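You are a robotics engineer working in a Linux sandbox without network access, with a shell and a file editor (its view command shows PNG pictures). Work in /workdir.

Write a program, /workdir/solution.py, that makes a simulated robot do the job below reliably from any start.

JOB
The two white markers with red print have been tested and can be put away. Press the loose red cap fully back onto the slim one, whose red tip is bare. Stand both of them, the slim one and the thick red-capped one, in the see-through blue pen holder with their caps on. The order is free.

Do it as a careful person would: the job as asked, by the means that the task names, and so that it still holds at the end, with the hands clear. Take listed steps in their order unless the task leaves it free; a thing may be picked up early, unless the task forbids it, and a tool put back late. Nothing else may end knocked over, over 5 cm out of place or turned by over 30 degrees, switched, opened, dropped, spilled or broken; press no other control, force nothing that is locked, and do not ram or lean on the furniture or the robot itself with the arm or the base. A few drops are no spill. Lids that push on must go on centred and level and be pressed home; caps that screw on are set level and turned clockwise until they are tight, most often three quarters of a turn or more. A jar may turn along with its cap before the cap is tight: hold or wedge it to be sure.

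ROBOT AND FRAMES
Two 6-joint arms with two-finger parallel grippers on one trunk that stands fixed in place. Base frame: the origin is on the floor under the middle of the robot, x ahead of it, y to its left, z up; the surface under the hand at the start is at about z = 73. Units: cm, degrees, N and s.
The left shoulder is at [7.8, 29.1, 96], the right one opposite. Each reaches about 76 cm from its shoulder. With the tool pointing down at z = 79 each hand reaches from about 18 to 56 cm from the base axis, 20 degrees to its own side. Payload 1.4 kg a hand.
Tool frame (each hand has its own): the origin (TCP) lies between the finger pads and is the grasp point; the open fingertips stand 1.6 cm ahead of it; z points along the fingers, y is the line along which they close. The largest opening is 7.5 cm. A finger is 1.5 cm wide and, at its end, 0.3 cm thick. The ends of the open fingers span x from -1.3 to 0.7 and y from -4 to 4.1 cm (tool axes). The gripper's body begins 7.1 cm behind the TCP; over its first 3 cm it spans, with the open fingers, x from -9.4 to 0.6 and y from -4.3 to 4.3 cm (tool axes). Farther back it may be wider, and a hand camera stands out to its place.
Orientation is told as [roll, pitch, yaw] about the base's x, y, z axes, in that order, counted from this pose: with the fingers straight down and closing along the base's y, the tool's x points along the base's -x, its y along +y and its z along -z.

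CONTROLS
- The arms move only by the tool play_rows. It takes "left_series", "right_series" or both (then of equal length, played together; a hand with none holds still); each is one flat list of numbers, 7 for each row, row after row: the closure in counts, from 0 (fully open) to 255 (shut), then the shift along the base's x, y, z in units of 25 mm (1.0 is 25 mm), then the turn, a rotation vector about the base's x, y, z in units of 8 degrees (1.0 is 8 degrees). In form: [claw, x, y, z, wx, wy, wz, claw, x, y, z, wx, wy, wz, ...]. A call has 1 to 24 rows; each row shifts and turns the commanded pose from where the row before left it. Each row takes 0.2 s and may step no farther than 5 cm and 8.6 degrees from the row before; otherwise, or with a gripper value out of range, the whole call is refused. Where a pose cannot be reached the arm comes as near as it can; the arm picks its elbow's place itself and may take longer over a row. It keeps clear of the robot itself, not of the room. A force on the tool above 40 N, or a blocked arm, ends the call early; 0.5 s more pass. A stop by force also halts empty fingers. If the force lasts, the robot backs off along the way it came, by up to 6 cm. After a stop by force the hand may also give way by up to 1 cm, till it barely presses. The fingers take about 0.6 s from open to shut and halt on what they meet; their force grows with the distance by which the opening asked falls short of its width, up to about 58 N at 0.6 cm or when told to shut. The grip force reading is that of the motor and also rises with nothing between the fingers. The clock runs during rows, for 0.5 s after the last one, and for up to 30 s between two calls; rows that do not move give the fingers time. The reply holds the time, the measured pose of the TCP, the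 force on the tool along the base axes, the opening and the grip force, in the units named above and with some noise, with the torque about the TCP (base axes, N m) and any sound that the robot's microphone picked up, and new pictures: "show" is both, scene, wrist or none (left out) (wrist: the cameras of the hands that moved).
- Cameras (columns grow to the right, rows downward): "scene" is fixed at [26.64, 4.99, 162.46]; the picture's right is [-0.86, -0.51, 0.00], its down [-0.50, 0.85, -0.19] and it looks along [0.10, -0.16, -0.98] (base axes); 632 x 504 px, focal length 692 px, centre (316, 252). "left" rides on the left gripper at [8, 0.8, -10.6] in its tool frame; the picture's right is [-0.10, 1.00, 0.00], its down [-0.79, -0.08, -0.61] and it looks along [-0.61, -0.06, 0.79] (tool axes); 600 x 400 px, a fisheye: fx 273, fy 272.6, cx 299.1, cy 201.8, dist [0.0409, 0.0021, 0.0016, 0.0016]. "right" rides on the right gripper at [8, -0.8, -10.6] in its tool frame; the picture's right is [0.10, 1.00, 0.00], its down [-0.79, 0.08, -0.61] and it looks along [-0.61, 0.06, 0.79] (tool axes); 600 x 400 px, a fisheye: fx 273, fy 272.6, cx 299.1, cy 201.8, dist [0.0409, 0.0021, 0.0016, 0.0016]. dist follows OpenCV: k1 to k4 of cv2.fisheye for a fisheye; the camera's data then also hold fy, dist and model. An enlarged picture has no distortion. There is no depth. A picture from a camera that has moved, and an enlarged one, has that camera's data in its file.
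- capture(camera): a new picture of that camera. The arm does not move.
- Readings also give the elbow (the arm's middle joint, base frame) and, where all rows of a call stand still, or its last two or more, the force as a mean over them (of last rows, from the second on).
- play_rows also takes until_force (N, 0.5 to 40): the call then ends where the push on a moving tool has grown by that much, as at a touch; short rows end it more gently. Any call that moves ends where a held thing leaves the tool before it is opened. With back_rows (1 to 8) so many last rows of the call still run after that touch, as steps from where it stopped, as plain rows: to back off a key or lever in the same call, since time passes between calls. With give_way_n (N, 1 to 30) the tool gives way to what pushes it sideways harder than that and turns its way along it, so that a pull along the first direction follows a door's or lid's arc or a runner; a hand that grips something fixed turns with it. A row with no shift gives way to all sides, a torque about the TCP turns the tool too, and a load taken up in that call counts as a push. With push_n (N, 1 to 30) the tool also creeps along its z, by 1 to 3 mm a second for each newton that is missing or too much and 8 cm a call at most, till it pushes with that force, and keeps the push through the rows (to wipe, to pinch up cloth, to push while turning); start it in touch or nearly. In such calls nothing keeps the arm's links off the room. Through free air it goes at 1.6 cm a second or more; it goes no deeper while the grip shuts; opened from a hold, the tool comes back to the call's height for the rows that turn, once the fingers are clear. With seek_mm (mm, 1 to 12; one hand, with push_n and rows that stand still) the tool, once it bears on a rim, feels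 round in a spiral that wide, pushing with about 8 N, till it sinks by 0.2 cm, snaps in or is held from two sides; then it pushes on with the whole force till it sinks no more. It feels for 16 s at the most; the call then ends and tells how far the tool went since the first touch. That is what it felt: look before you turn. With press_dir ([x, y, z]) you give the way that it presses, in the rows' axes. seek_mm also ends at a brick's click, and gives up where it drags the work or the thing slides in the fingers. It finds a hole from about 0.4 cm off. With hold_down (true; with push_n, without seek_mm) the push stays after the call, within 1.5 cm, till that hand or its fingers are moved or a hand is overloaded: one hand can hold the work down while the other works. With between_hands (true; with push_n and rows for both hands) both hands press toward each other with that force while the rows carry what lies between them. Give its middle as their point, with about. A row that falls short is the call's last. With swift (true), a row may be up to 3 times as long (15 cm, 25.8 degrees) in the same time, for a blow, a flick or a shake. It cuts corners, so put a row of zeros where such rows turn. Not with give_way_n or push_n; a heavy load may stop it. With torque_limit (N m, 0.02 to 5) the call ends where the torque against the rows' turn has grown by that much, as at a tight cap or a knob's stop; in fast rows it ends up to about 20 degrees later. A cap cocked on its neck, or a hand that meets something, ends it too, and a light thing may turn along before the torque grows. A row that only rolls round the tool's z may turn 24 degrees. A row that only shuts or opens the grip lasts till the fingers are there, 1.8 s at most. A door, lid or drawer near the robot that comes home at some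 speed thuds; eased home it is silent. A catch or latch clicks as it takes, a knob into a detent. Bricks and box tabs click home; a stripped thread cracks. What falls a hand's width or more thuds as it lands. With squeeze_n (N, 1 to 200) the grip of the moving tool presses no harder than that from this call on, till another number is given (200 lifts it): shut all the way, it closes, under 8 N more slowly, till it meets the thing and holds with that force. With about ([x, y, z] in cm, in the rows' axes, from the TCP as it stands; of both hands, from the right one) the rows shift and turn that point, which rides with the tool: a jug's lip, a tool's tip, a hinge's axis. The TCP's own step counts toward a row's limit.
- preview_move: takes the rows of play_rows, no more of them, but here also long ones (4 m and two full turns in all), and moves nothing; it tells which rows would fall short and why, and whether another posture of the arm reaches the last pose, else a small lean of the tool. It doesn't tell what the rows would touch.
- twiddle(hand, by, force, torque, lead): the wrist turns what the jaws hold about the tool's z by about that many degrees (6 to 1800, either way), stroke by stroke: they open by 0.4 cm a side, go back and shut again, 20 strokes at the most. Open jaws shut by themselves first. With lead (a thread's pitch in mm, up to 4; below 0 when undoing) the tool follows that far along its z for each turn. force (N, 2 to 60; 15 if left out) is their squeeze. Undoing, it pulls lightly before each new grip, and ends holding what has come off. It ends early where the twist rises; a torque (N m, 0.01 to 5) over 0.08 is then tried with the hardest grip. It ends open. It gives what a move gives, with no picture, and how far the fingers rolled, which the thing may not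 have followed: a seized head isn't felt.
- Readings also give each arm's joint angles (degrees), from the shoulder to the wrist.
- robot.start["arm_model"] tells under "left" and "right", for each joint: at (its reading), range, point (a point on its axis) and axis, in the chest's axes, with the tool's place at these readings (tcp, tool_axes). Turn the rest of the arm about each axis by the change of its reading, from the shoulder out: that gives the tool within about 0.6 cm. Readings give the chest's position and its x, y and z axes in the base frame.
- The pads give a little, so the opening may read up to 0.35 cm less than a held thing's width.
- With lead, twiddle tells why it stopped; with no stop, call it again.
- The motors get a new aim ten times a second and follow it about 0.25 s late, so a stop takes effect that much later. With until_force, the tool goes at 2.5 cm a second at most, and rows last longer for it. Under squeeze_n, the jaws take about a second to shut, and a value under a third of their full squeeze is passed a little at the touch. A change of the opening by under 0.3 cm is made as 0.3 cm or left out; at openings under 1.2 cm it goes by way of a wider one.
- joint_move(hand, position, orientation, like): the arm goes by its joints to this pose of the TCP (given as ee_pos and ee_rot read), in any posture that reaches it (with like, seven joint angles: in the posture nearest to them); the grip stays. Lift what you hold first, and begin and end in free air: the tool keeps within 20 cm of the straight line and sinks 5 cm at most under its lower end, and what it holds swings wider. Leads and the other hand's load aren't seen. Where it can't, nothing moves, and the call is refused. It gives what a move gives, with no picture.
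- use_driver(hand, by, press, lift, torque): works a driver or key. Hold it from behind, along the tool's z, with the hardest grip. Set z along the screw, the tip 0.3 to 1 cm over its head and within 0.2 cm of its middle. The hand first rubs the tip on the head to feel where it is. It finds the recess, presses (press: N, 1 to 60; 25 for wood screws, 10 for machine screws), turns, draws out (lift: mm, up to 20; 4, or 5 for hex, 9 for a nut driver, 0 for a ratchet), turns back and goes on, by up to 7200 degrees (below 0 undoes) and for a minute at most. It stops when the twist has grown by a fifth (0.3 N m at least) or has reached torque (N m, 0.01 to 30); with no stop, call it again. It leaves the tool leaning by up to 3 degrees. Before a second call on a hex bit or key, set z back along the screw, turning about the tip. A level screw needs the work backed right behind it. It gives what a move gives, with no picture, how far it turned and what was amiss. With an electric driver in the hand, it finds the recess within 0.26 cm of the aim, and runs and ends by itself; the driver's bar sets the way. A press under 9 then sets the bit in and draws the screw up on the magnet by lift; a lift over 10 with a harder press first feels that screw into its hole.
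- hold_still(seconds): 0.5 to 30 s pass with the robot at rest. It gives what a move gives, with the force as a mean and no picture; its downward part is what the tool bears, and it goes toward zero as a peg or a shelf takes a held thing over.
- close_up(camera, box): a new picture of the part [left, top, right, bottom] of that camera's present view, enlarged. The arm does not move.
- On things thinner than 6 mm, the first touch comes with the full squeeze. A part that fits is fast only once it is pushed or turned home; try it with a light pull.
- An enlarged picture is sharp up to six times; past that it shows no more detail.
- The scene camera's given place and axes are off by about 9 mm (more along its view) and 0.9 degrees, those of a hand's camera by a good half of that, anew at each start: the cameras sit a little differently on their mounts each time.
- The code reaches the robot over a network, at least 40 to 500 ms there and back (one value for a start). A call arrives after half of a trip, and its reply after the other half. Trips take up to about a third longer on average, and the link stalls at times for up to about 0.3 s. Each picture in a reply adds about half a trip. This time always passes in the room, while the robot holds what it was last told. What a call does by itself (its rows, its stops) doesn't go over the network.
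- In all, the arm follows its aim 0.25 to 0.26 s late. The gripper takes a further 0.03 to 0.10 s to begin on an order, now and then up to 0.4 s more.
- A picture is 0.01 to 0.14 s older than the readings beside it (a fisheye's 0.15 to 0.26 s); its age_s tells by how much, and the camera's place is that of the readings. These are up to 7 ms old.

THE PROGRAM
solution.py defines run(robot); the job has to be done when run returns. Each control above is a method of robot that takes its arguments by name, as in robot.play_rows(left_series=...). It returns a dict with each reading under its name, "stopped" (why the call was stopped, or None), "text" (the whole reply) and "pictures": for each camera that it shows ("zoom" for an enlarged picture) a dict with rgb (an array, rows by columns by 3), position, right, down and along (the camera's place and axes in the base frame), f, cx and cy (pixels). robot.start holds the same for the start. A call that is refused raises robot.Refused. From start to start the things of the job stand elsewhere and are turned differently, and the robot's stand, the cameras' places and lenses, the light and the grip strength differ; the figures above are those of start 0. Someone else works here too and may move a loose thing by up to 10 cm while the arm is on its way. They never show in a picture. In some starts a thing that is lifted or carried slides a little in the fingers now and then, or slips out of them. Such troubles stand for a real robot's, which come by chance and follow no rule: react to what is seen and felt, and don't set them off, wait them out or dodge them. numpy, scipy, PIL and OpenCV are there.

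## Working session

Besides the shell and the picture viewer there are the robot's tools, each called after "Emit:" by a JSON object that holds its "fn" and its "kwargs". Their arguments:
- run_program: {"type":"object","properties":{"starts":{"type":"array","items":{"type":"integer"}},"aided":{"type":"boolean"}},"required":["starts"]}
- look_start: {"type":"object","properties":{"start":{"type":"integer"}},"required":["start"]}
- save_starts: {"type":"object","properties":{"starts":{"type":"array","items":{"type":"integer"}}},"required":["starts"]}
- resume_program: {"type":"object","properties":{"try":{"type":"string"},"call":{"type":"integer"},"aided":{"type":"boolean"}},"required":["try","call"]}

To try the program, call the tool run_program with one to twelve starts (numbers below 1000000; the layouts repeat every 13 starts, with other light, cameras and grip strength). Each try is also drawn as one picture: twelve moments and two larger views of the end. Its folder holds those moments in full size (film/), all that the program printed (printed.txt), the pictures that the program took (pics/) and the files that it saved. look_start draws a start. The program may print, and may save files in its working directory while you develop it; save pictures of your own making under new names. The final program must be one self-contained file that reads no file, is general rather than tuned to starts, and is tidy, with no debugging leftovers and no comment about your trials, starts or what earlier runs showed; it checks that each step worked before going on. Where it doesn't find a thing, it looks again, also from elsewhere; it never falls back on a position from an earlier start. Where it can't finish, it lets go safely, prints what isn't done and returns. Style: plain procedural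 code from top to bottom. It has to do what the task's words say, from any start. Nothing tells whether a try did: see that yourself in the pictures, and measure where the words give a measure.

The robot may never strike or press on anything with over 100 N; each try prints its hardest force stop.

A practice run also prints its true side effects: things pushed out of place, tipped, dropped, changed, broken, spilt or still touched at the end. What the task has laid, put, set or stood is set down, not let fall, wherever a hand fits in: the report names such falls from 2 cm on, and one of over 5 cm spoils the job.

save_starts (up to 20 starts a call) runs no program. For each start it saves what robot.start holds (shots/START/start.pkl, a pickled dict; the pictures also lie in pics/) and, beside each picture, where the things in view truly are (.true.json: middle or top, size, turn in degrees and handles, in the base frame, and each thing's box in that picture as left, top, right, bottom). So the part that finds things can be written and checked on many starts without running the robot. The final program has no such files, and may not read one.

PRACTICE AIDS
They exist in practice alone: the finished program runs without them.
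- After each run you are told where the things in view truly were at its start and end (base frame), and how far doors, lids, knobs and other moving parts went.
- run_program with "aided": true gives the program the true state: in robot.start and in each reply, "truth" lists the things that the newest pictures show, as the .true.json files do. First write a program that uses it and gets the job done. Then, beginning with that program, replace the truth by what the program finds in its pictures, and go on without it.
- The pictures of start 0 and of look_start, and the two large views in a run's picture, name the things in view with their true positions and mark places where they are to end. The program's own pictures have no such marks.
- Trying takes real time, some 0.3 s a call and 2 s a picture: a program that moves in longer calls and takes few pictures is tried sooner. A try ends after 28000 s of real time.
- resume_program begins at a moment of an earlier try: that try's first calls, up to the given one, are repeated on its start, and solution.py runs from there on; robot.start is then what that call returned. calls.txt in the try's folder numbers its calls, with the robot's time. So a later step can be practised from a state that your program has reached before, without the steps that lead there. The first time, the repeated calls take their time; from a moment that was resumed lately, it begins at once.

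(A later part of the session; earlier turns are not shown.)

View /workdir/dev/a.png

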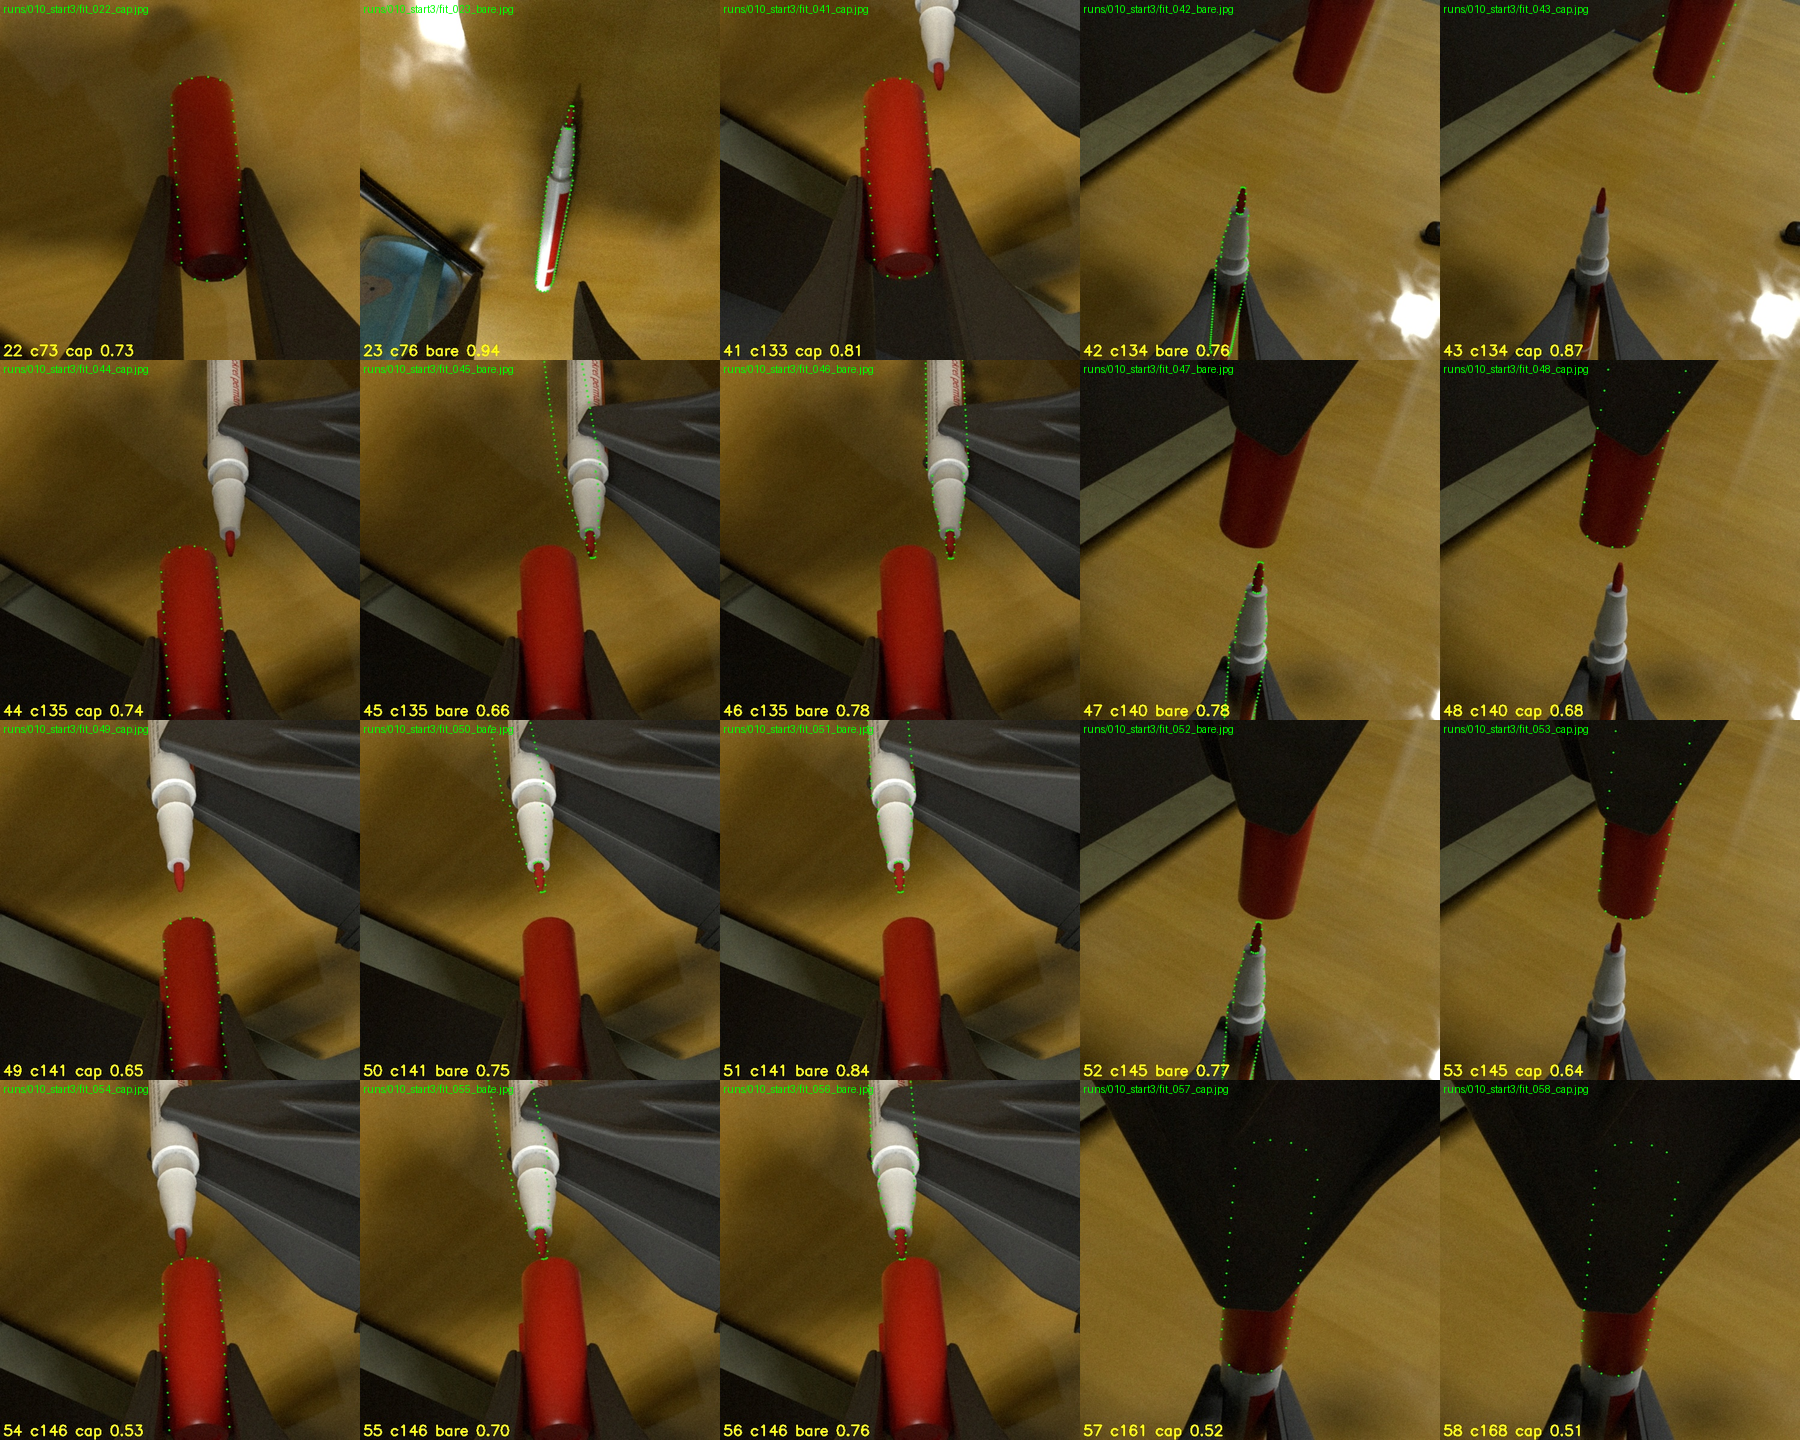

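```bash
cd /workdir && ls -la . src dev runs && cat build.sh && cat src/a_base.py src/dbg.py src/b_vision.py
```

```text
.:
total 112
drwxr-xr-x  9 agent agent  4096 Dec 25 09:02 .
drwxr-xr-x 22 root  root   4096 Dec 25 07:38 ..
drwxr-xr-x  2 agent agent  4096 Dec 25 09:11 __pycache__
-rwxr-xr-x  1 agent agent   216 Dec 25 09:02 build.sh
drwxr-xr-x  2 agent agent  4096 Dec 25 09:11 dev
drwxr-xr-x  2 agent agent  4096 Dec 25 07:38 pics
drwxr-xr-x 13 agent agent  4096 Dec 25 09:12 runs
drwxr-xr-x 20 agent agent  4096 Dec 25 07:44 shots
-rw-r--r--  1 agent agent 70091 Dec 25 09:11 solution.py
drwxr-xr-x  2 agent agent  4096 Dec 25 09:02 src
drwxr-xr-x  3 agent agent  4096 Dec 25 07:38 start0

dev:
total 9952
drwxr-xr-x 2 agent agent    4096 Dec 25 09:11 .
drwxr-xr-x 9 agent agent    4096 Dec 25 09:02 ..
-rw-r--r-- 1 agent agent 2303994 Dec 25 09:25 a.png
-rw-r--r-- 1 agent agent   93048 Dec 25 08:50 b.png
-rw-r--r-- 1 agent agent    1879 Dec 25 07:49 camerr.py
-rw-r--r-- 1 agent agent    1542 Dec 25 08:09 cappose.py
-rw-r--r-- 1 agent agent    1047 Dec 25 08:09 cappose2.py
-rw-r--r-- 1 agent agent     883 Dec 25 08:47 clear.py
-rw-r--r-- 1 agent agent     934 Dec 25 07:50 e1.py
-rw-r--r-- 1 agent agent    1506 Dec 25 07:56 e2.py
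-rw-r--r-- 1 agent agent    4011 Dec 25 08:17 e3.py
-rw-r--r-- 1 agent agent    2668 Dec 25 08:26 e4.py
-rw-r--r-- 1 agent agent    3742 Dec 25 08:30 e5.py
-rw-r--r-- 1 agent agent    4420 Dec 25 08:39 e6.py
-rw-r--r-- 1 agent agent    1046 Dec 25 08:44 edges.py
-rw-r--r-- 1 agent agent    1303 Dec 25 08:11 fing.py
-rw-r--r-- 1 agent agent    2042 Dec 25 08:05 fiterr.py
-rw-r--r-- 1 agent agent    1141 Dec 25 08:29 guard.py
-rw-r--r-- 1 agent agent    5868 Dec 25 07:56 lib0.py
-rw-r--r-- 1 agent agent 2611612 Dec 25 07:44 m0.png
-rw-r--r-- 1 agent agent 2537347 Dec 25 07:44 m1.png
-rw-r--r-- 1 agent agent 2508338 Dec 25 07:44 m2.png
-rw-r--r-- 1 agent agent    1058 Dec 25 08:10 maps.py
-rw-r--r-- 1 agent agent     499 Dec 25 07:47 mont.py
-rw-r--r-- 1 agent agent     259 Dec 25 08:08 pic.py
-rw-r--r-- 1 agent agent    2998 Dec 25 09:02 plan.py
-rw-r--r-- 1 agent agent    1682 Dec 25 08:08 prof.py
-rw-r--r-- 1 agent agent     743 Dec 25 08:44 rect.py
-rw-r--r-- 1 agent agent     169 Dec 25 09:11 sub.py
-rw-r--r-- 1 agent agent     879 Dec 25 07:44 sum.py
-rw-r--r-- 1 agent agent     987 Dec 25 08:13 t1.py
-rw-r--r-- 1 agent agent    1088 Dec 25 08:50 t2.py
-rw-r--r-- 1 agent agent     701 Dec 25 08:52 t3.py
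-rw-r--r-- 1 agent agent    1977 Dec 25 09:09 t4.py

runs:
total 52
drwxr-xr-x 13 agent agent 4096 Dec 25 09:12 .
drwxr-xr-x  9 agent agent 4096 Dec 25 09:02 ..
drwxr-xr-x  4 agent agent 4096 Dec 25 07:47 002_start1
drwxr-xr-x  4 agent agent 4096 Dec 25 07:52 003_start1
drwxr-xr-x  4 agent agent 4096 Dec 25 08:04 004_start11
drwxr-xr-x  4 agent agent 4096 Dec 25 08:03 004_start2
drwxr-xr-x  4 agent agent 4096 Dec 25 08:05 004_start3
drwxr-xr-x  4 agent agent 4096 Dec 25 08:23 005_start3
drwxr-xr-x  4 agent agent 4096 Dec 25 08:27 006_start2
drwxr-xr-x  4 agent agent 4096 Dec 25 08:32 007_start2
drwxr-xr-x  4 agent agent 4096 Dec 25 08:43 008_start2
drwxr-xr-x  4 agent agent 4096 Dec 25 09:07 009_start3
drwxr-xr-x  4 agent agent 4096 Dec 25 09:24 010_start3

src:
total 92
drwxr-xr-x 2 agent agent  4096 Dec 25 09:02 .
drwxr-xr-x 9 agent agent  4096 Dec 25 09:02 ..
-rw-r--r-- 1 agent agent  3848 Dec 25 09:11 a_base.py
-rw-r--r-- 1 agent agent 16608 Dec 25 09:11 b_vision.py
-rw-r--r-- 1 agent agent 13295 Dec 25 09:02 c_motion.py
-rw-r--r-- 1 agent agent  6080 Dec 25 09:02 d_look.py
-rw-r--r-- 1 agent agent  3334 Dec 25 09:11 dbg.py
-rw-r--r-- 1 agent agent  8152 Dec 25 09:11 e_plan.py
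-rw-r--r-- 1 agent agent 18311 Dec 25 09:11 f_job.py
-rw-r--r-- 1 agent agent   463 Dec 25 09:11 g_run.py
#!/bin/bash
cd /workdir; cat src/a_base.py src/dbg.py src/b_vision.py src/c_motion.py src/d_look.py src/e_plan.py src/f_job.py ${1:-src/g_run.py} > solution.py; python3 -m py_compile solution.py && wc -l solution.py
"""Cap the slim red marker, then stand it and the thick red marker in the blue pen holder."""
import cv2
import numpy as np
from scipy.spatial.transform import Rotation

UP = np.array([0.0, 0.0, 1.0])
DOWN = np.diag([-1.0, 1.0, -1.0])
HANDS = ("left", "right")
JOINTS = [0, 1, 3, 4, 5, 6]
STIFFNESS = np.array([80.0, 80.0, 80.0, 10.0, 10.0, 10.0])  # N m / rad
DESK = 73.0
PLATE_EDGE, PLATE_TOP = 18.5, 85.0  # the plate that the arms stand on, with room to spare
RIGHT_LIMIT = -41.5  # the hands stay left of this, off the wall
HOLDER_RADIUS, RIM, HOLDER_FLOOR = 4.45, DESK + 10.9, DESK + 0.4
SPOKES, SPOKE_LENGTH = np.array([0.0, 90.0, 174.3, 264.7]), 4.2  # the top edges of the holder's dividers
SHOULDER, CAP_LENGTH, NIB = 9.3, 4.3, 12.7  # slim marker, cm from its butt

# Round things as pieces (from, to, radius at from, radius at to, colour), butt or mouth first.
RED, PALE, EITHER = 0, 1, 2
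SLIM_BODY = [(0.0, 0.45, 0.57, 0.57, PALE), (0.45, 8.7, 0.65, 0.65, EITHER), (8.7, SHOULDER, 0.65, 0.65, PALE)]
SHAPES = {
    "bare": SLIM_BODY + [(SHOULDER, 10.4, 0.48, 0.48, PALE), (10.4, 11.3, 0.48, 0.31, PALE),
                         (11.3, 11.83, 0.31, 0.3, PALE), (11.83, NIB, 0.14, 0.1, RED)],
    "slim": SLIM_BODY + [(SHOULDER, SHOULDER + CAP_LENGTH, 0.69, 0.635, RED)],
    "thick": [(0.0, 0.6, 0.77, 0.77, PALE), (0.6, 3.0, 0.84, 0.84, EITHER), (3.0, 9.4, 0.84, 0.84, PALE),
              (9.4, 13.85, 0.89, 0.825, RED)],
    "cap": [(0.0, CAP_LENGTH, 0.69, 0.635, RED)],
}
LENGTH = {name: pieces[-1][1] for name, pieces in SHAPES.items()}
RADIUS = {"bare": 0.65, "slim": 0.65, "thick": 0.85, "cap": 0.66}

# How well an outline has to fit a picture, from 0 to 1.
SURE, SEEN, HELD, HOLDER_SEEN = 0.7, 0.45, 0.3, 0.38

state = {}


# ---------------------------------------------------------------- geometry

def unit(v):
    v = np.asarray(v, float)
    return v / (np.linalg.norm(v, axis=-1, keepdims=True) + 1e-12)


def turn(axis, degrees):
    return Rotation.from_rotvec(unit(axis) * np.radians(degrees)).as_matrix()


def turn_vector(R):
    return np.degrees(Rotation.from_matrix(R).as_rotvec())


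def heading(degrees):
    a = np.radians(degrees)
    return np.stack([np.cos(a), np.sin(a), np.zeros_like(a)], -1)


def azimuth(v):
    return float(np.degrees(np.arctan2(v[1], v[0])))


def angle(a, b):
    return float(np.degrees(np.arccos(np.clip(unit(a) @ unit(b), -1, 1))))


def across(v, axis):
    """The part of v that is square to the unit vector axis."""
    return v - axis * np.sum(v * axis, -1, keepdims=True)


def frame(axis, normal):
    """Columns: the axis, the normal made square to it, and the third direction."""
    normal = unit(across(np.asarray(normal, float), axis))
    return np.c_[axis, normal, np.cross(axis, normal)]


def aligning(a, b):
    """The least rotation that takes direction a to direction b."""
    return turn(np.cross(a, b) + 1e-12, angle(a, b))


def ramp(v, low, high):
    return np.clip((v - low) / (high - low), 0, 1)


def segment_distance(points, a, b):
    t = np.clip((points - a) @ (b - a) / ((b - a) @ (b - a) + 1e-9), 0, 1)
    return np.linalg.norm(points - a - t[..., None] * (b - a), axis=-1)


def make_thing(name, foot, axis, score=1.0):
    return {"name": name, "foot": np.array(foot, float), "axis": unit(axis), "score": score}


def along(thing, s):
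    return thing["foot"] + thing["axis"] * s


def middle(thing):
    return along(thing, LENGTH[thing["name"]] / 2)


def ends(thing):
    return [thing["foot"], along(thing, LENGTH[thing["name"]])]


def stands(thing):
    return abs(thing["axis"][2]) > 0.7


def to_base(thing, pose):
    return dict(thing, foot=pose[0] + pose[1] @ thing["foot"], axis=pose[1] @ thing["axis"])


def to_tool(thing, pose):
    return dict(thing, foot=pose[1].T @ (thing["foot"] - pose[0]), axis=pose[1].T @ thing["axis"])


np.set_printoptions(precision=2, suppress=True, linewidth=200)
import re
VERBOSE = [0]
FITDIR = [""]
def debug(*a):
    print(f"[{state['reply']['time']:.0f}|{state.get('calls', 0)}]", *[np.round(x, 2) if isinstance(x, (float, np.floating)) else re.sub(r"(\d\.\d\d)\d+", r"\1", re.sub(r"np.float64|array|'|\n *", "", str(x))) for x in a])
def debug_count(reply=None):
    state["calls"] = state.get("calls", 0) + 1
    if reply is not None:
        state["truth"] = reply.get("truth", [])
def debug_reply(hand, r):
    debug_count()
    if r["stopped"]:
        debug("STOP", r["stopped"])
    extra = [l for l in r["text"].split("\n") if not l.startswith(("time", "left_", "right_", "chest", "left joints", "right joints"))]
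    if extra:
        debug("TEXT", extra)
    if VERBOSE[0]:
        p, R = hand_pose(hand); pc, Rc = state["aim"][hand]
        debug("   ", hand, p, "lag", p - pc, turn_vector(R @ Rc.T), "F", np.array(r[hand + "_ft_force"]), "gap", r[hand + "_finger_gap"])
def debug_verbose(v):
    VERBOSE[0] = v
def show(t):
    return t and f"{t['name']} mid {middle(t)} axis {t['axis']} score {t['score']:.2f}"
def debug_fit(view, things, tag):
    im = np.ascontiguousarray(view["rgb"][:, :, ::-1]).copy()
    im = np.clip(im.astype(float) * min(2.0, 130 / view["level"]), 0, 255).astype(np.uint8)
    for t in things:
        if "top" in t:
            pts = t["top"] + cross_marks()[0] @ (Rotation.from_rotvec(np.radians([*t["tilt"], 0])).as_matrix() @ turn(UP, t["spin"])).T
        else:
            pr = outline(t["name"], 0.3)
            c = t["foot"] + pr[:, :1] * t["axis"]; d = unit(c - view["position"]); n = unit(np.cross(t["axis"], d)); f = np.cross(t["axis"], n)
            away = np.where((pr[:, 5] > 0) | (pr[:, 3] * (d @ t["axis"]) > 0), 1, -1)
            pts = c + pr[:, 1:2] * (pr[:, 2:3] * n + (np.abs(pr[:, 3]) * away)[:, None] * f)
        for u, v in project(view, pts):
            if abs(u) < 5000 and abs(v) < 5000:
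                cv2.circle(im, (int(u * 16), int(v * 16)), 18, (0, 255, 0), -1, cv2.LINE_AA, 4)
    n = FITDIR[1] = FITDIR[1] + 1
    cv2.putText(im, f"{n} c{state.get('calls', 0)} " + tag + " " + " ".join(f"{t['score']:.2f}" for t in things), (5, im.shape[0] - 8), 0, 0.8, (0, 255, 255), 2)
    cv2.imwrite(f"{FITDIR[0]}fit_{n:03d}_{tag}.jpg", im)
FITDIR.append(0)
def debug_truth(*names):
    short = {"red ink permanent marker": "thick", "red ink slim permanent marker": "slim", "slim permanent marker cap": "cap", "pen holder": "holder"}
    out = [f"{short[t['name']]} {t['centre']} y{t['yaw']:.0f} t{t['tilt']}" for t in state.get("truth", []) if t["name"] in short and any(n in t["name"] for n in names) and "centre" in t and (t["centre"][0] < 58.5 or "cap" not in t["name"])]
    if out:
        debug("TRUTH", "; ".join(out))
def debug_save(tag, **more):
    import pickle
    keep = {k: v for k, v in state.items() if k not in ("robot", "view", "reply", "truth")}
    pickle.dump(dict(keep, **more), open(f"state_{state.get('calls', 0):03d}_{tag}.pkl", "wb"))

EDGES = [None]
def debug_edges(*a):
    EDGES[0] = a

def debug_args(view, *a):
    import pickle
    if not FITDIR[0]:
        pickle.dump((np.array(view["position"]), float(view["cx"]), float(view["f"]), int(view["rgb"][::7, ::7].astype(int).sum()), a), open(f"arg_{FITDIR[1] + 1:03d}.pkl", "wb"))


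# ---------------------------------------------------------------- pictures

def camera_axes(view):
    return np.array([view["right"], view["down"], view["along"]], float)


def project(view, points):
    c = (np.asarray(points, float) - view["position"]) @ camera_axes(view).T
    x, y, z = c[..., 0], c[..., 1], c[..., 2]
    if view.get("model") == "fisheye":
        r = np.hypot(x, y) + 1e-9
        t = np.arctan2(r, z)
        k, t2 = view["dist"], t * t
        scale = t * (1 + t2 * (k[0] + t2 * (k[1] + t2 * (k[2] + t2 * k[3])))) / r
    else:
        scale = 1 / np.maximum(z, 1e-3)
    return np.stack([view["cx"] + view["f"] * scale * x, view["cy"] + view.get("fy", view["f"]) * scale * y], -1)


def on_plane(view, pixel, height):
    """Where the ray through a pixel meets the level plane at that height; None if it does not."""
    x, y = (pixel[0] - view["cx"]) / view["f"], (pixel[1] - view["cy"]) / view.get("fy", view["f"])
    ray = np.array([x, y, 1.0])
    if view.get("model") == "fisheye":
        r = np.hypot(x, y) + 1e-9
        t = r
        for _ in range(5):
            t = r / np.polyval([*view["dist"][::-1], 1], t * t)
        ray = np.array([x / r * np.sin(t), y / r * np.sin(t), np.cos(t)])
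    ray = unit(ray @ camera_axes(view))
    if ray[2] > -0.2:
        return None
    return view["position"] + ray * (height - view["position"][2]) / ray[2]


def in_picture(view, points, border=0):
    pixels = project(view, points)
    size = np.array(view["rgb"].shape[1::-1])
    return np.all((pixels >= border) & (pixels <= size - 1 - border), -1)


def make_view(picture):
    """A picture with its maps: 'kind' (red, pale, either), 'tone' (brightness, two hues), 'blue' and 'wood'."""
    view = dict(picture, position=np.array(picture["position"], float), blurred={})
    r, g, b = cv2.split(cv2.GaussianBlur(picture["rgb"].astype(np.float32), (0, 0), 0.6))
    wood = (b < 0.6 * g) & (r > 0.95 * g) & (r < 1.75 * g) & (r > 25)
    level = float(np.median(r[wood])) if wood.mean() > 0.03 else 90.0
    red = ramp((r - g - 0.6 * np.maximum(g - b, 0) - 1.8 * np.maximum(b - g, 0)) / (r + 12), 0.12, 0.34)
    pale = ramp(np.minimum(b, r * 1.25) / (np.maximum(r, b / 1.25) + 5), 0.45, 0.75) * ramp(g / level, 0.35, 0.7)
    pale *= (1 - red) * ramp(r / (g + 5), 1.65, 1.35)
    teal = ramp((b - r) / (b + 25), 0.05, 0.17) * ramp((g - r) / (b + 25), 0.02, 0.1) * ramp(g / (b + 1), 0.55, 0.68)
    view["kind"] = np.dstack([red, pale, np.minimum(red + pale, 1)])
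    view["tone"] = np.dstack([np.log(r + g + 25), 1.5 * np.log((b + 20) / (g + 20)), 1.5 * np.log((r + 20) / (g + 20))])
    view["blue"] = np.dstack([teal, np.log(15 + teal * b)])
    view["wood"] = wood.astype(np.float32)
    view["level"] = level
    return view


def pixel_size(view, point):
    """Centimetres to a pixel at that point."""
    offset = point - view["position"]
    if view.get("model") == "fisheye":
        return np.linalg.norm(offset) / view["f"]
    return abs(offset @ view["along"]) / view["f"]


def sample(view, maps, points, blur):
    """The values of these maps at points in space, blurred by so many pixels."""
    step = int(np.clip(np.round(2 * np.log2(max(blur, 0.1))), -2, 9))
    pixels = project(view, points).astype(np.float32)
    values = []
    for name in maps:
        if (name, step) not in view["blurred"]:
            view["blurred"][name, step] = cv2.GaussianBlur(view[name].astype(np.float32), (0, 0), 2 ** (step / 2))
        values.append(cv2.remap(view["blurred"][name, step], pixels[..., 0], pixels[..., 1], cv2.INTER_LINEAR,
                                borderMode=cv2.BORDER_REPLICATE))
    return values


def level_grid(xs, ys, height):
    x, y = np.meshgrid(xs, ys, indexing="ij")
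    return np.dstack([x, y, np.full(x.shape, height)])


def optimise(score, spread, bands, first, prior=0.004):
    """Maximise score(offsets, band) by narrowing a cloud of guesses, band by band."""
    rng = np.random.default_rng(0)
    spread = np.asarray(spread, float)
    n = len(spread)
    mean, root = np.zeros(n), np.eye(n)
    for i, band in enumerate(bands):
        for j in range(7 if i < len(bands) - 1 else 11):
            z = mean + rng.standard_normal((first if i + j == 0 else 220, n)) @ root.T
            z[0] = mean
            best = z[np.argsort(prior * np.sum(z * z, 1) - score(z * spread, band))[:24]]
            offsets = best - (mean if i + j else best[:6].mean(0))
            covariance = offsets.T @ offsets / len(best)
            if i + j:
                covariance = 0.75 * covariance + 0.25 * root @ root.T
            mean, root = best[:12 if i + j else 6].mean(0), np.linalg.cholesky(covariance + 1e-8 * np.eye(n))
        root = root * 1.5
    return mean * spread, float(score(mean[None] * spread, bands[-1])[0])


# ---------------------------------------------------------------- markers and the cap in a picture

def outline(name, spacing):
    """Probes on a shape's outline: s, radius, sideways part, part along the axis, colour, is a seam, weight."""
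    pieces = SHAPES[name]
    probes = []
    for s0, s1, r0, r1, colour in pieces:
        n = max(1, int(round((s1 - s0) / spacing)))
        weight = (s1 - s0) / n * (2 if r0 < 0.2 else 1)
        for t in (np.arange(n) + 0.5) / n:
            probes += [(s0 + t * (s1 - s0), r0 + t * (r1 - r0), side, 0, colour, 0, weight) for side in (-1, 1)]
    rims = [(0.0, pieces[0][2], -1, pieces[0][4], 0), (pieces[-1][1], pieces[-1][3], 1, pieces[-1][4], 0)]
    if len(pieces) > 1:
        rims.append((pieces[-1][0], pieces[-1][2], -1, RED, 1))
    for s, radius, way, colour, seam in rims:
        for a in np.radians([-40, -15, 15, 40]):
            probes.append((s, radius, np.sin(a), way * np.cos(a), colour, seam, 0.35 if radius < 0.2 or name == "cap" else 0.7))
    return np.array(probes)


def outline_points(view, probes, feet, axes):
    """For each guess and each probe: the point on the outline as this camera sees it, and the way out there."""
    s, radius, side, end, _, seam = (probes[:, i][None, :, None] for i in range(6))
    axes = axes[:, None]
    centres = feet[:, None] + axes * s
    rays = unit(centres - view["position"])
    sideways = unit(np.cross(axes, rays))
    away = np.where((seam > 0) | (end * np.sum(axes * rays, -1, keepdims=True) > 0), 1, -1)
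    points = centres + radius * (side * sideways + np.abs(end) * away * np.cross(axes, sideways))
    flat = np.where(end == 0, 1, np.abs(np.sum(axes * rays, -1, keepdims=True)))
    return points, unit(flat * side * sideways + end * np.cross(rays, sideways))


def outline_scores(view, probes, feet, axes, band):
    """For each guess and each probe: is there an edge, with the thing's colour on its inner side?"""
    points, normals = outline_points(view, probes, feet, axes)
    pixel = pixel_size(view, points[0].mean(0))
    band = max(band, 1.2 * pixel)
    depth = np.minimum(band, np.maximum(probes[:, 1], 0.3 * np.abs(probes[:, 3])))[:, None]
    inner, inner_tone = sample(view, ("kind", "tone"), points - normals * depth, 0.5 * band / pixel)
    outer, outer_tone = sample(view, ("kind", "tone"), points + normals * band, 0.5 * band / pixel)
    index, colour = np.arange(len(probes)), probes[:, 4].astype(int)
    inner, outer = inner[:, index, colour], outer[:, index, colour]
    step = np.maximum(np.linalg.norm(inner_tone - outer_tone, axis=-1) - 0.08, 0)
    edge = step / (step + 0.25) * np.where(colour == RED, 0.7 * inner, 0.35 + 0.55 * inner)
    return edge + (1 - edge) * np.maximum(inner - outer, 0)


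def snap_to_edges(view, probes, placed, x, spread):
    """Refine the offsets x by least squares on the picture's nearest edges, with the spread as what was known before."""
    for _ in range(3):
        nudged = x + np.r_[np.zeros((1, len(x))), np.diag(0.01 * spread)]
        points, normals = outline_points(view, probes, *placed(nudged))
        pixel = pixel_size(view, points[0].mean(0))
        reach = max(0.13, 3 * pixel)
        steps = np.linspace(-reach, reach, 25)
        profile = sample(view, ["rgb"], points[0][:, None] + normals[0][:, None] * steps[:, None], 0.012 / pixel + 0.5)[0]
        slope = np.linalg.norm(np.gradient(profile, axis=1), axis=-1) * np.cos(steps / reach)
        peak = np.maximum(slope - 0.65 * slope.max(1, keepdims=True), 0) + 1e-9
        misses = peak @ steps / peak.sum(1)
        trust = probes[:, 6] / probes[:, 6].sum() * outline_scores(view, probes, *placed(x[None]), 0.12)[0]
        # The last unknown is by how much all edges seem to lie too far out.
        slopes = np.c_[100 * np.sum((points[1:] - points[0]) * normals[0], -1).T, np.full(len(probes), 0.012)]
        before, step, noise = np.r_[x / (spread + 1e-9), 0], np.zeros(len(x) + 1), 0.015 + 0.4 * pixel
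        for _ in range(5):
            weights = 12 * trust / (noise ** 2 + 0.5 * (misses - slopes @ step) ** 2)
            step = np.linalg.solve(slopes.T * weights @ slopes + np.eye(len(step)), slopes.T * weights @ misses - before)
        x = x + step[:-1] * spread
    debug_edges(probes, misses - slopes[:, :-1] @ step[:-1], trust)
    return x


def fit_thing(view, guess, shift, swing, bands, normal=None, span=None):
    """Fit a shape to a picture, or only its part within span.

    shift: the spread of its place (cm) along its axis, along normal and square to both;
    swing: the spread of its axis (degrees) in the last two directions. normal is level if left out."""
    debug_args(view, guess, shift, swing, bands, normal, span)
    name, axis = guess["name"], guess["axis"]
    span = span or (0, LENGTH[name])
    probes = outline(name, (span[1] - span[0]) / 26)
    keep = (probes[:, 0] >= span[0]) & (probes[:, 0] <= span[1])
    shown = keep & in_picture(view, guess["foot"] + probes[:, :1] * axis, 3)
    if probes[shown, 6].sum() < 0.4 * probes[keep, 6].sum():
        return dict(guess, score=0.0)
    probes = probes[shown]
    weights = probes[:, 6] / probes[:, 6].sum()
    pivot = weights @ probes[:, 0]
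    if normal is None:
        normal = [0, 1, 0] if stands(guess) else np.cross(UP, axis)
    directions, spread = frame(axis, normal).T, np.array([*shift, *swing], float)

    def placed(x):
        axes = unit(axis + np.radians(x[:, 3:]) @ directions[1:])
        return along(guess, pivot) + x[:, :3] @ directions - pivot * axes, axes

    x, score = optimise(lambda x, band: outline_scores(view, probes, *placed(x), band) @ weights,
                        spread, bands, 1500 if max(shift) < 1 else 4000)
    feet, axes = placed(snap_to_edges(view, probes, placed, x, spread)[None])
    debug_fit(view, [make_thing(name, feet[0], axes[0], score)], name)
    return make_thing(name, feet[0], axes[0], score)


def red_spots(view, height):
    """Places at that height where the picture shows something red, the largest first."""
    _, _, stats, centres = cv2.connectedComponentsWithStats((view["kind"][..., RED] > 0.55).astype(np.uint8))
    spots = []
    for i in 1 + np.argsort(-stats[1:, 4]):
        point = on_plane(view, centres[i], height)
        if point is not None and 12 < point[0] < 75 and abs(point[1]) < 50:
            if stats[i, 4] >= 2 and 0.06 < stats[i, 4] * pixel_size(view, point) ** 2 < 16:
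                spots.append(point)
    return spots[:14]


def rough_guesses(view, name, standing):
    """Likely places of a thing on the desk, one for each red spot, the best first."""
    probes = outline(name, 0.7)
    weights = probes[:, 6] / probes[:, 6].sum()
    guesses = []
    for spot in red_spots(view, DESK + (CAP_LENGTH / 2 if standing else RADIUS[name])):
        if standing:
            feet = spot + level_grid(np.linspace(-1, 1, 9), np.linspace(-1, 1, 9), -CAP_LENGTH / 2).reshape(-1, 3)
            axes = np.tile(UP, (len(feet), 1))
        else:
            a, s, d = map(np.ravel, np.meshgrid(np.arange(0, 360, 5.0), np.arange(0.2, LENGTH[name], 0.6), [-0.2, 0.2]))
            axes = heading(a)
            feet = spot - axes * s[:, None] + heading(a + 90) * d[:, None]
        scores = outline_scores(view, probes, feet, axes, 0.4) @ weights
        best = int(np.argmax(scores))
        guesses.append(make_thing(name, feet[best], axes[best], float(scores[best])))
    distinct = []
    for guess in sorted(guesses, key=lambda g: -g["score"]):
        if all(np.linalg.norm(middle(guess) - middle(other)) > 1.5 for other in distinct):
            distinct.append(guess)
    return distinct


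# ---------------------------------------------------------------- the holder and the free desk in a picture

def blue_spots(view):
    """Places where the picture shows much of the holder's blue, the bluest first."""
    grid = level_grid(np.arange(15, 80, 0.5), np.arange(-45, 45, 0.5), RIM - 2)
    blue = sample(view, ["blue"], grid, 0.5)[0][..., 0] * in_picture(view, grid)
    density = cv2.GaussianBlur(blue, (0, 0), 4)
    peaks = np.argwhere((density == cv2.dilate(density, np.ones((17, 17)))) & (density > 0.05))
    return [grid[i, j] + 2 * UP for i, j in sorted(peaks, key=lambda at: -density[tuple(at)])[:3]]


def rough_cross(view, centre, reach):
    """The place and turn at which four thin blue lines meet best on the plane of the holder's rim."""
    cell = 0.125
    offsets = np.arange(-reach - 4, reach + 4, cell)
    grid = level_grid(centre[0] + offsets, centre[1] + offsets, RIM)
    plane = sample(view, ["blue"], grid, 0.4 * cell / pixel_size(view, centre))[0][..., 1].copy()
    lines = ramp(cv2.morphologyEx(plane, cv2.MORPH_TOPHAT, np.ones((5, 5))), 0.04, 0.3) * in_picture(view, grid)
    lines = cv2.GaussianBlur(lines.astype(np.float32), (0, 0), 1.2)
    spokes = []
    for direction in heading(np.arange(0, 360, 5.0)):
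        kernel = np.zeros((61, 61), np.float32)
        cells = np.round(30 + np.linspace(0.6, 3.7, 30)[:, None] * direction[:2] / cell).astype(int)
        np.add.at(kernel, tuple(cells.T), 1 / 30)
        spokes.append(np.sqrt(np.maximum(cv2.filter2D(lines, -1, kernel, borderType=cv2.BORDER_CONSTANT), 0)))
    scores = sum(np.roll(spokes, -int(round(a / 5)), 0) for a in SPOKES)
    k, i, j = np.unravel_index(np.argmax(scores), scores.shape)
    return grid[i, j], 5.0 * k


def cross_marks():
    """Points on the dividers' top edges, and the direction across the edge at each."""
    points, normals = [], []
    for a in SPOKES:
        for r in np.linspace(0.7, 3.8, 8):
            points.append(heading(a) * r)
            normals.append(heading(a + 90))
        for side in (-8, -5, 5, 8):
            points.append(heading(a + side) * SPOKE_LENGTH)
            normals.append(heading(a + side))
    return np.array(points), np.array(normals)


def fit_holder(view, centre, reach, doubt):
    """The middle of the holder's rim and its turn. doubt: the spread of the camera's tilt (degrees)."""
    debug_args(view, centre, reach, doubt)
    top, spin = rough_cross(view, centre, reach)
    points, normals = cross_marks()
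    pixel, ray = pixel_size(view, top), unit(top - view["position"])
    best = None
    for quarter in (0, 90, 180, 270):
        def score(x, band):
            R = Rotation.from_rotvec(np.radians(x[:, 3:])).as_matrix() @ turn(UP, spin + quarter)
            on = (top + x[:, :3] @ np.array([[1, 0, 0], [0, 1, 0], ray]))[:, None] + points @ R.transpose(0, 2, 1)
            aside = normals @ R.transpose(0, 2, 1) * max(band, 1.8 * pixel)
            blur = 0.2 * band / pixel
            line, left, right = (sample(view, ["blue"], on + way * aside, blur)[0][..., 1] for way in (0, 1, -1))
            return np.tanh(4 * np.maximum(line - np.maximum(left, right), 0)).mean(1)

        x, value = optimise(score, [0.2, 0.2, 1.5, doubt, doubt, 3], [0.5, 0.3, 0.2], 800)
        if best is None or value > best["score"]:
            best = {"top": top + [x[0], x[1], 0] + ray * x[2], "spin": spin + quarter + x[5], "score": value,
                    "tilt": x[3:5]}
    debug_fit(view, [best], "holder")
    return best


def free_desk(view, things):
    """For cells of half a centimetre, the distance to the nearest one that is neither bare desk nor one of these things."""
    wood = view["wood"].copy()
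    for thing in things:
        a, b = project(view, ends(thing)).astype(int).tolist()
        cv2.line(wood, a, b, 1.0, int(3.4 / pixel_size(view, thing["foot"])))
    grid = level_grid(np.arange(0, 80, 0.5), np.arange(-50, 50, 0.5), DESK)
    bare = sample({**view, "wood": wood, "blurred": {}}, ["wood"], grid, 0.4 / pixel_size(view, grid[70, 100]))[0] > 0.5
    return 0.5 * cv2.distanceTransform((bare & in_picture(view, grid)).astype(np.uint8), cv2.DIST_L2, 5)
```

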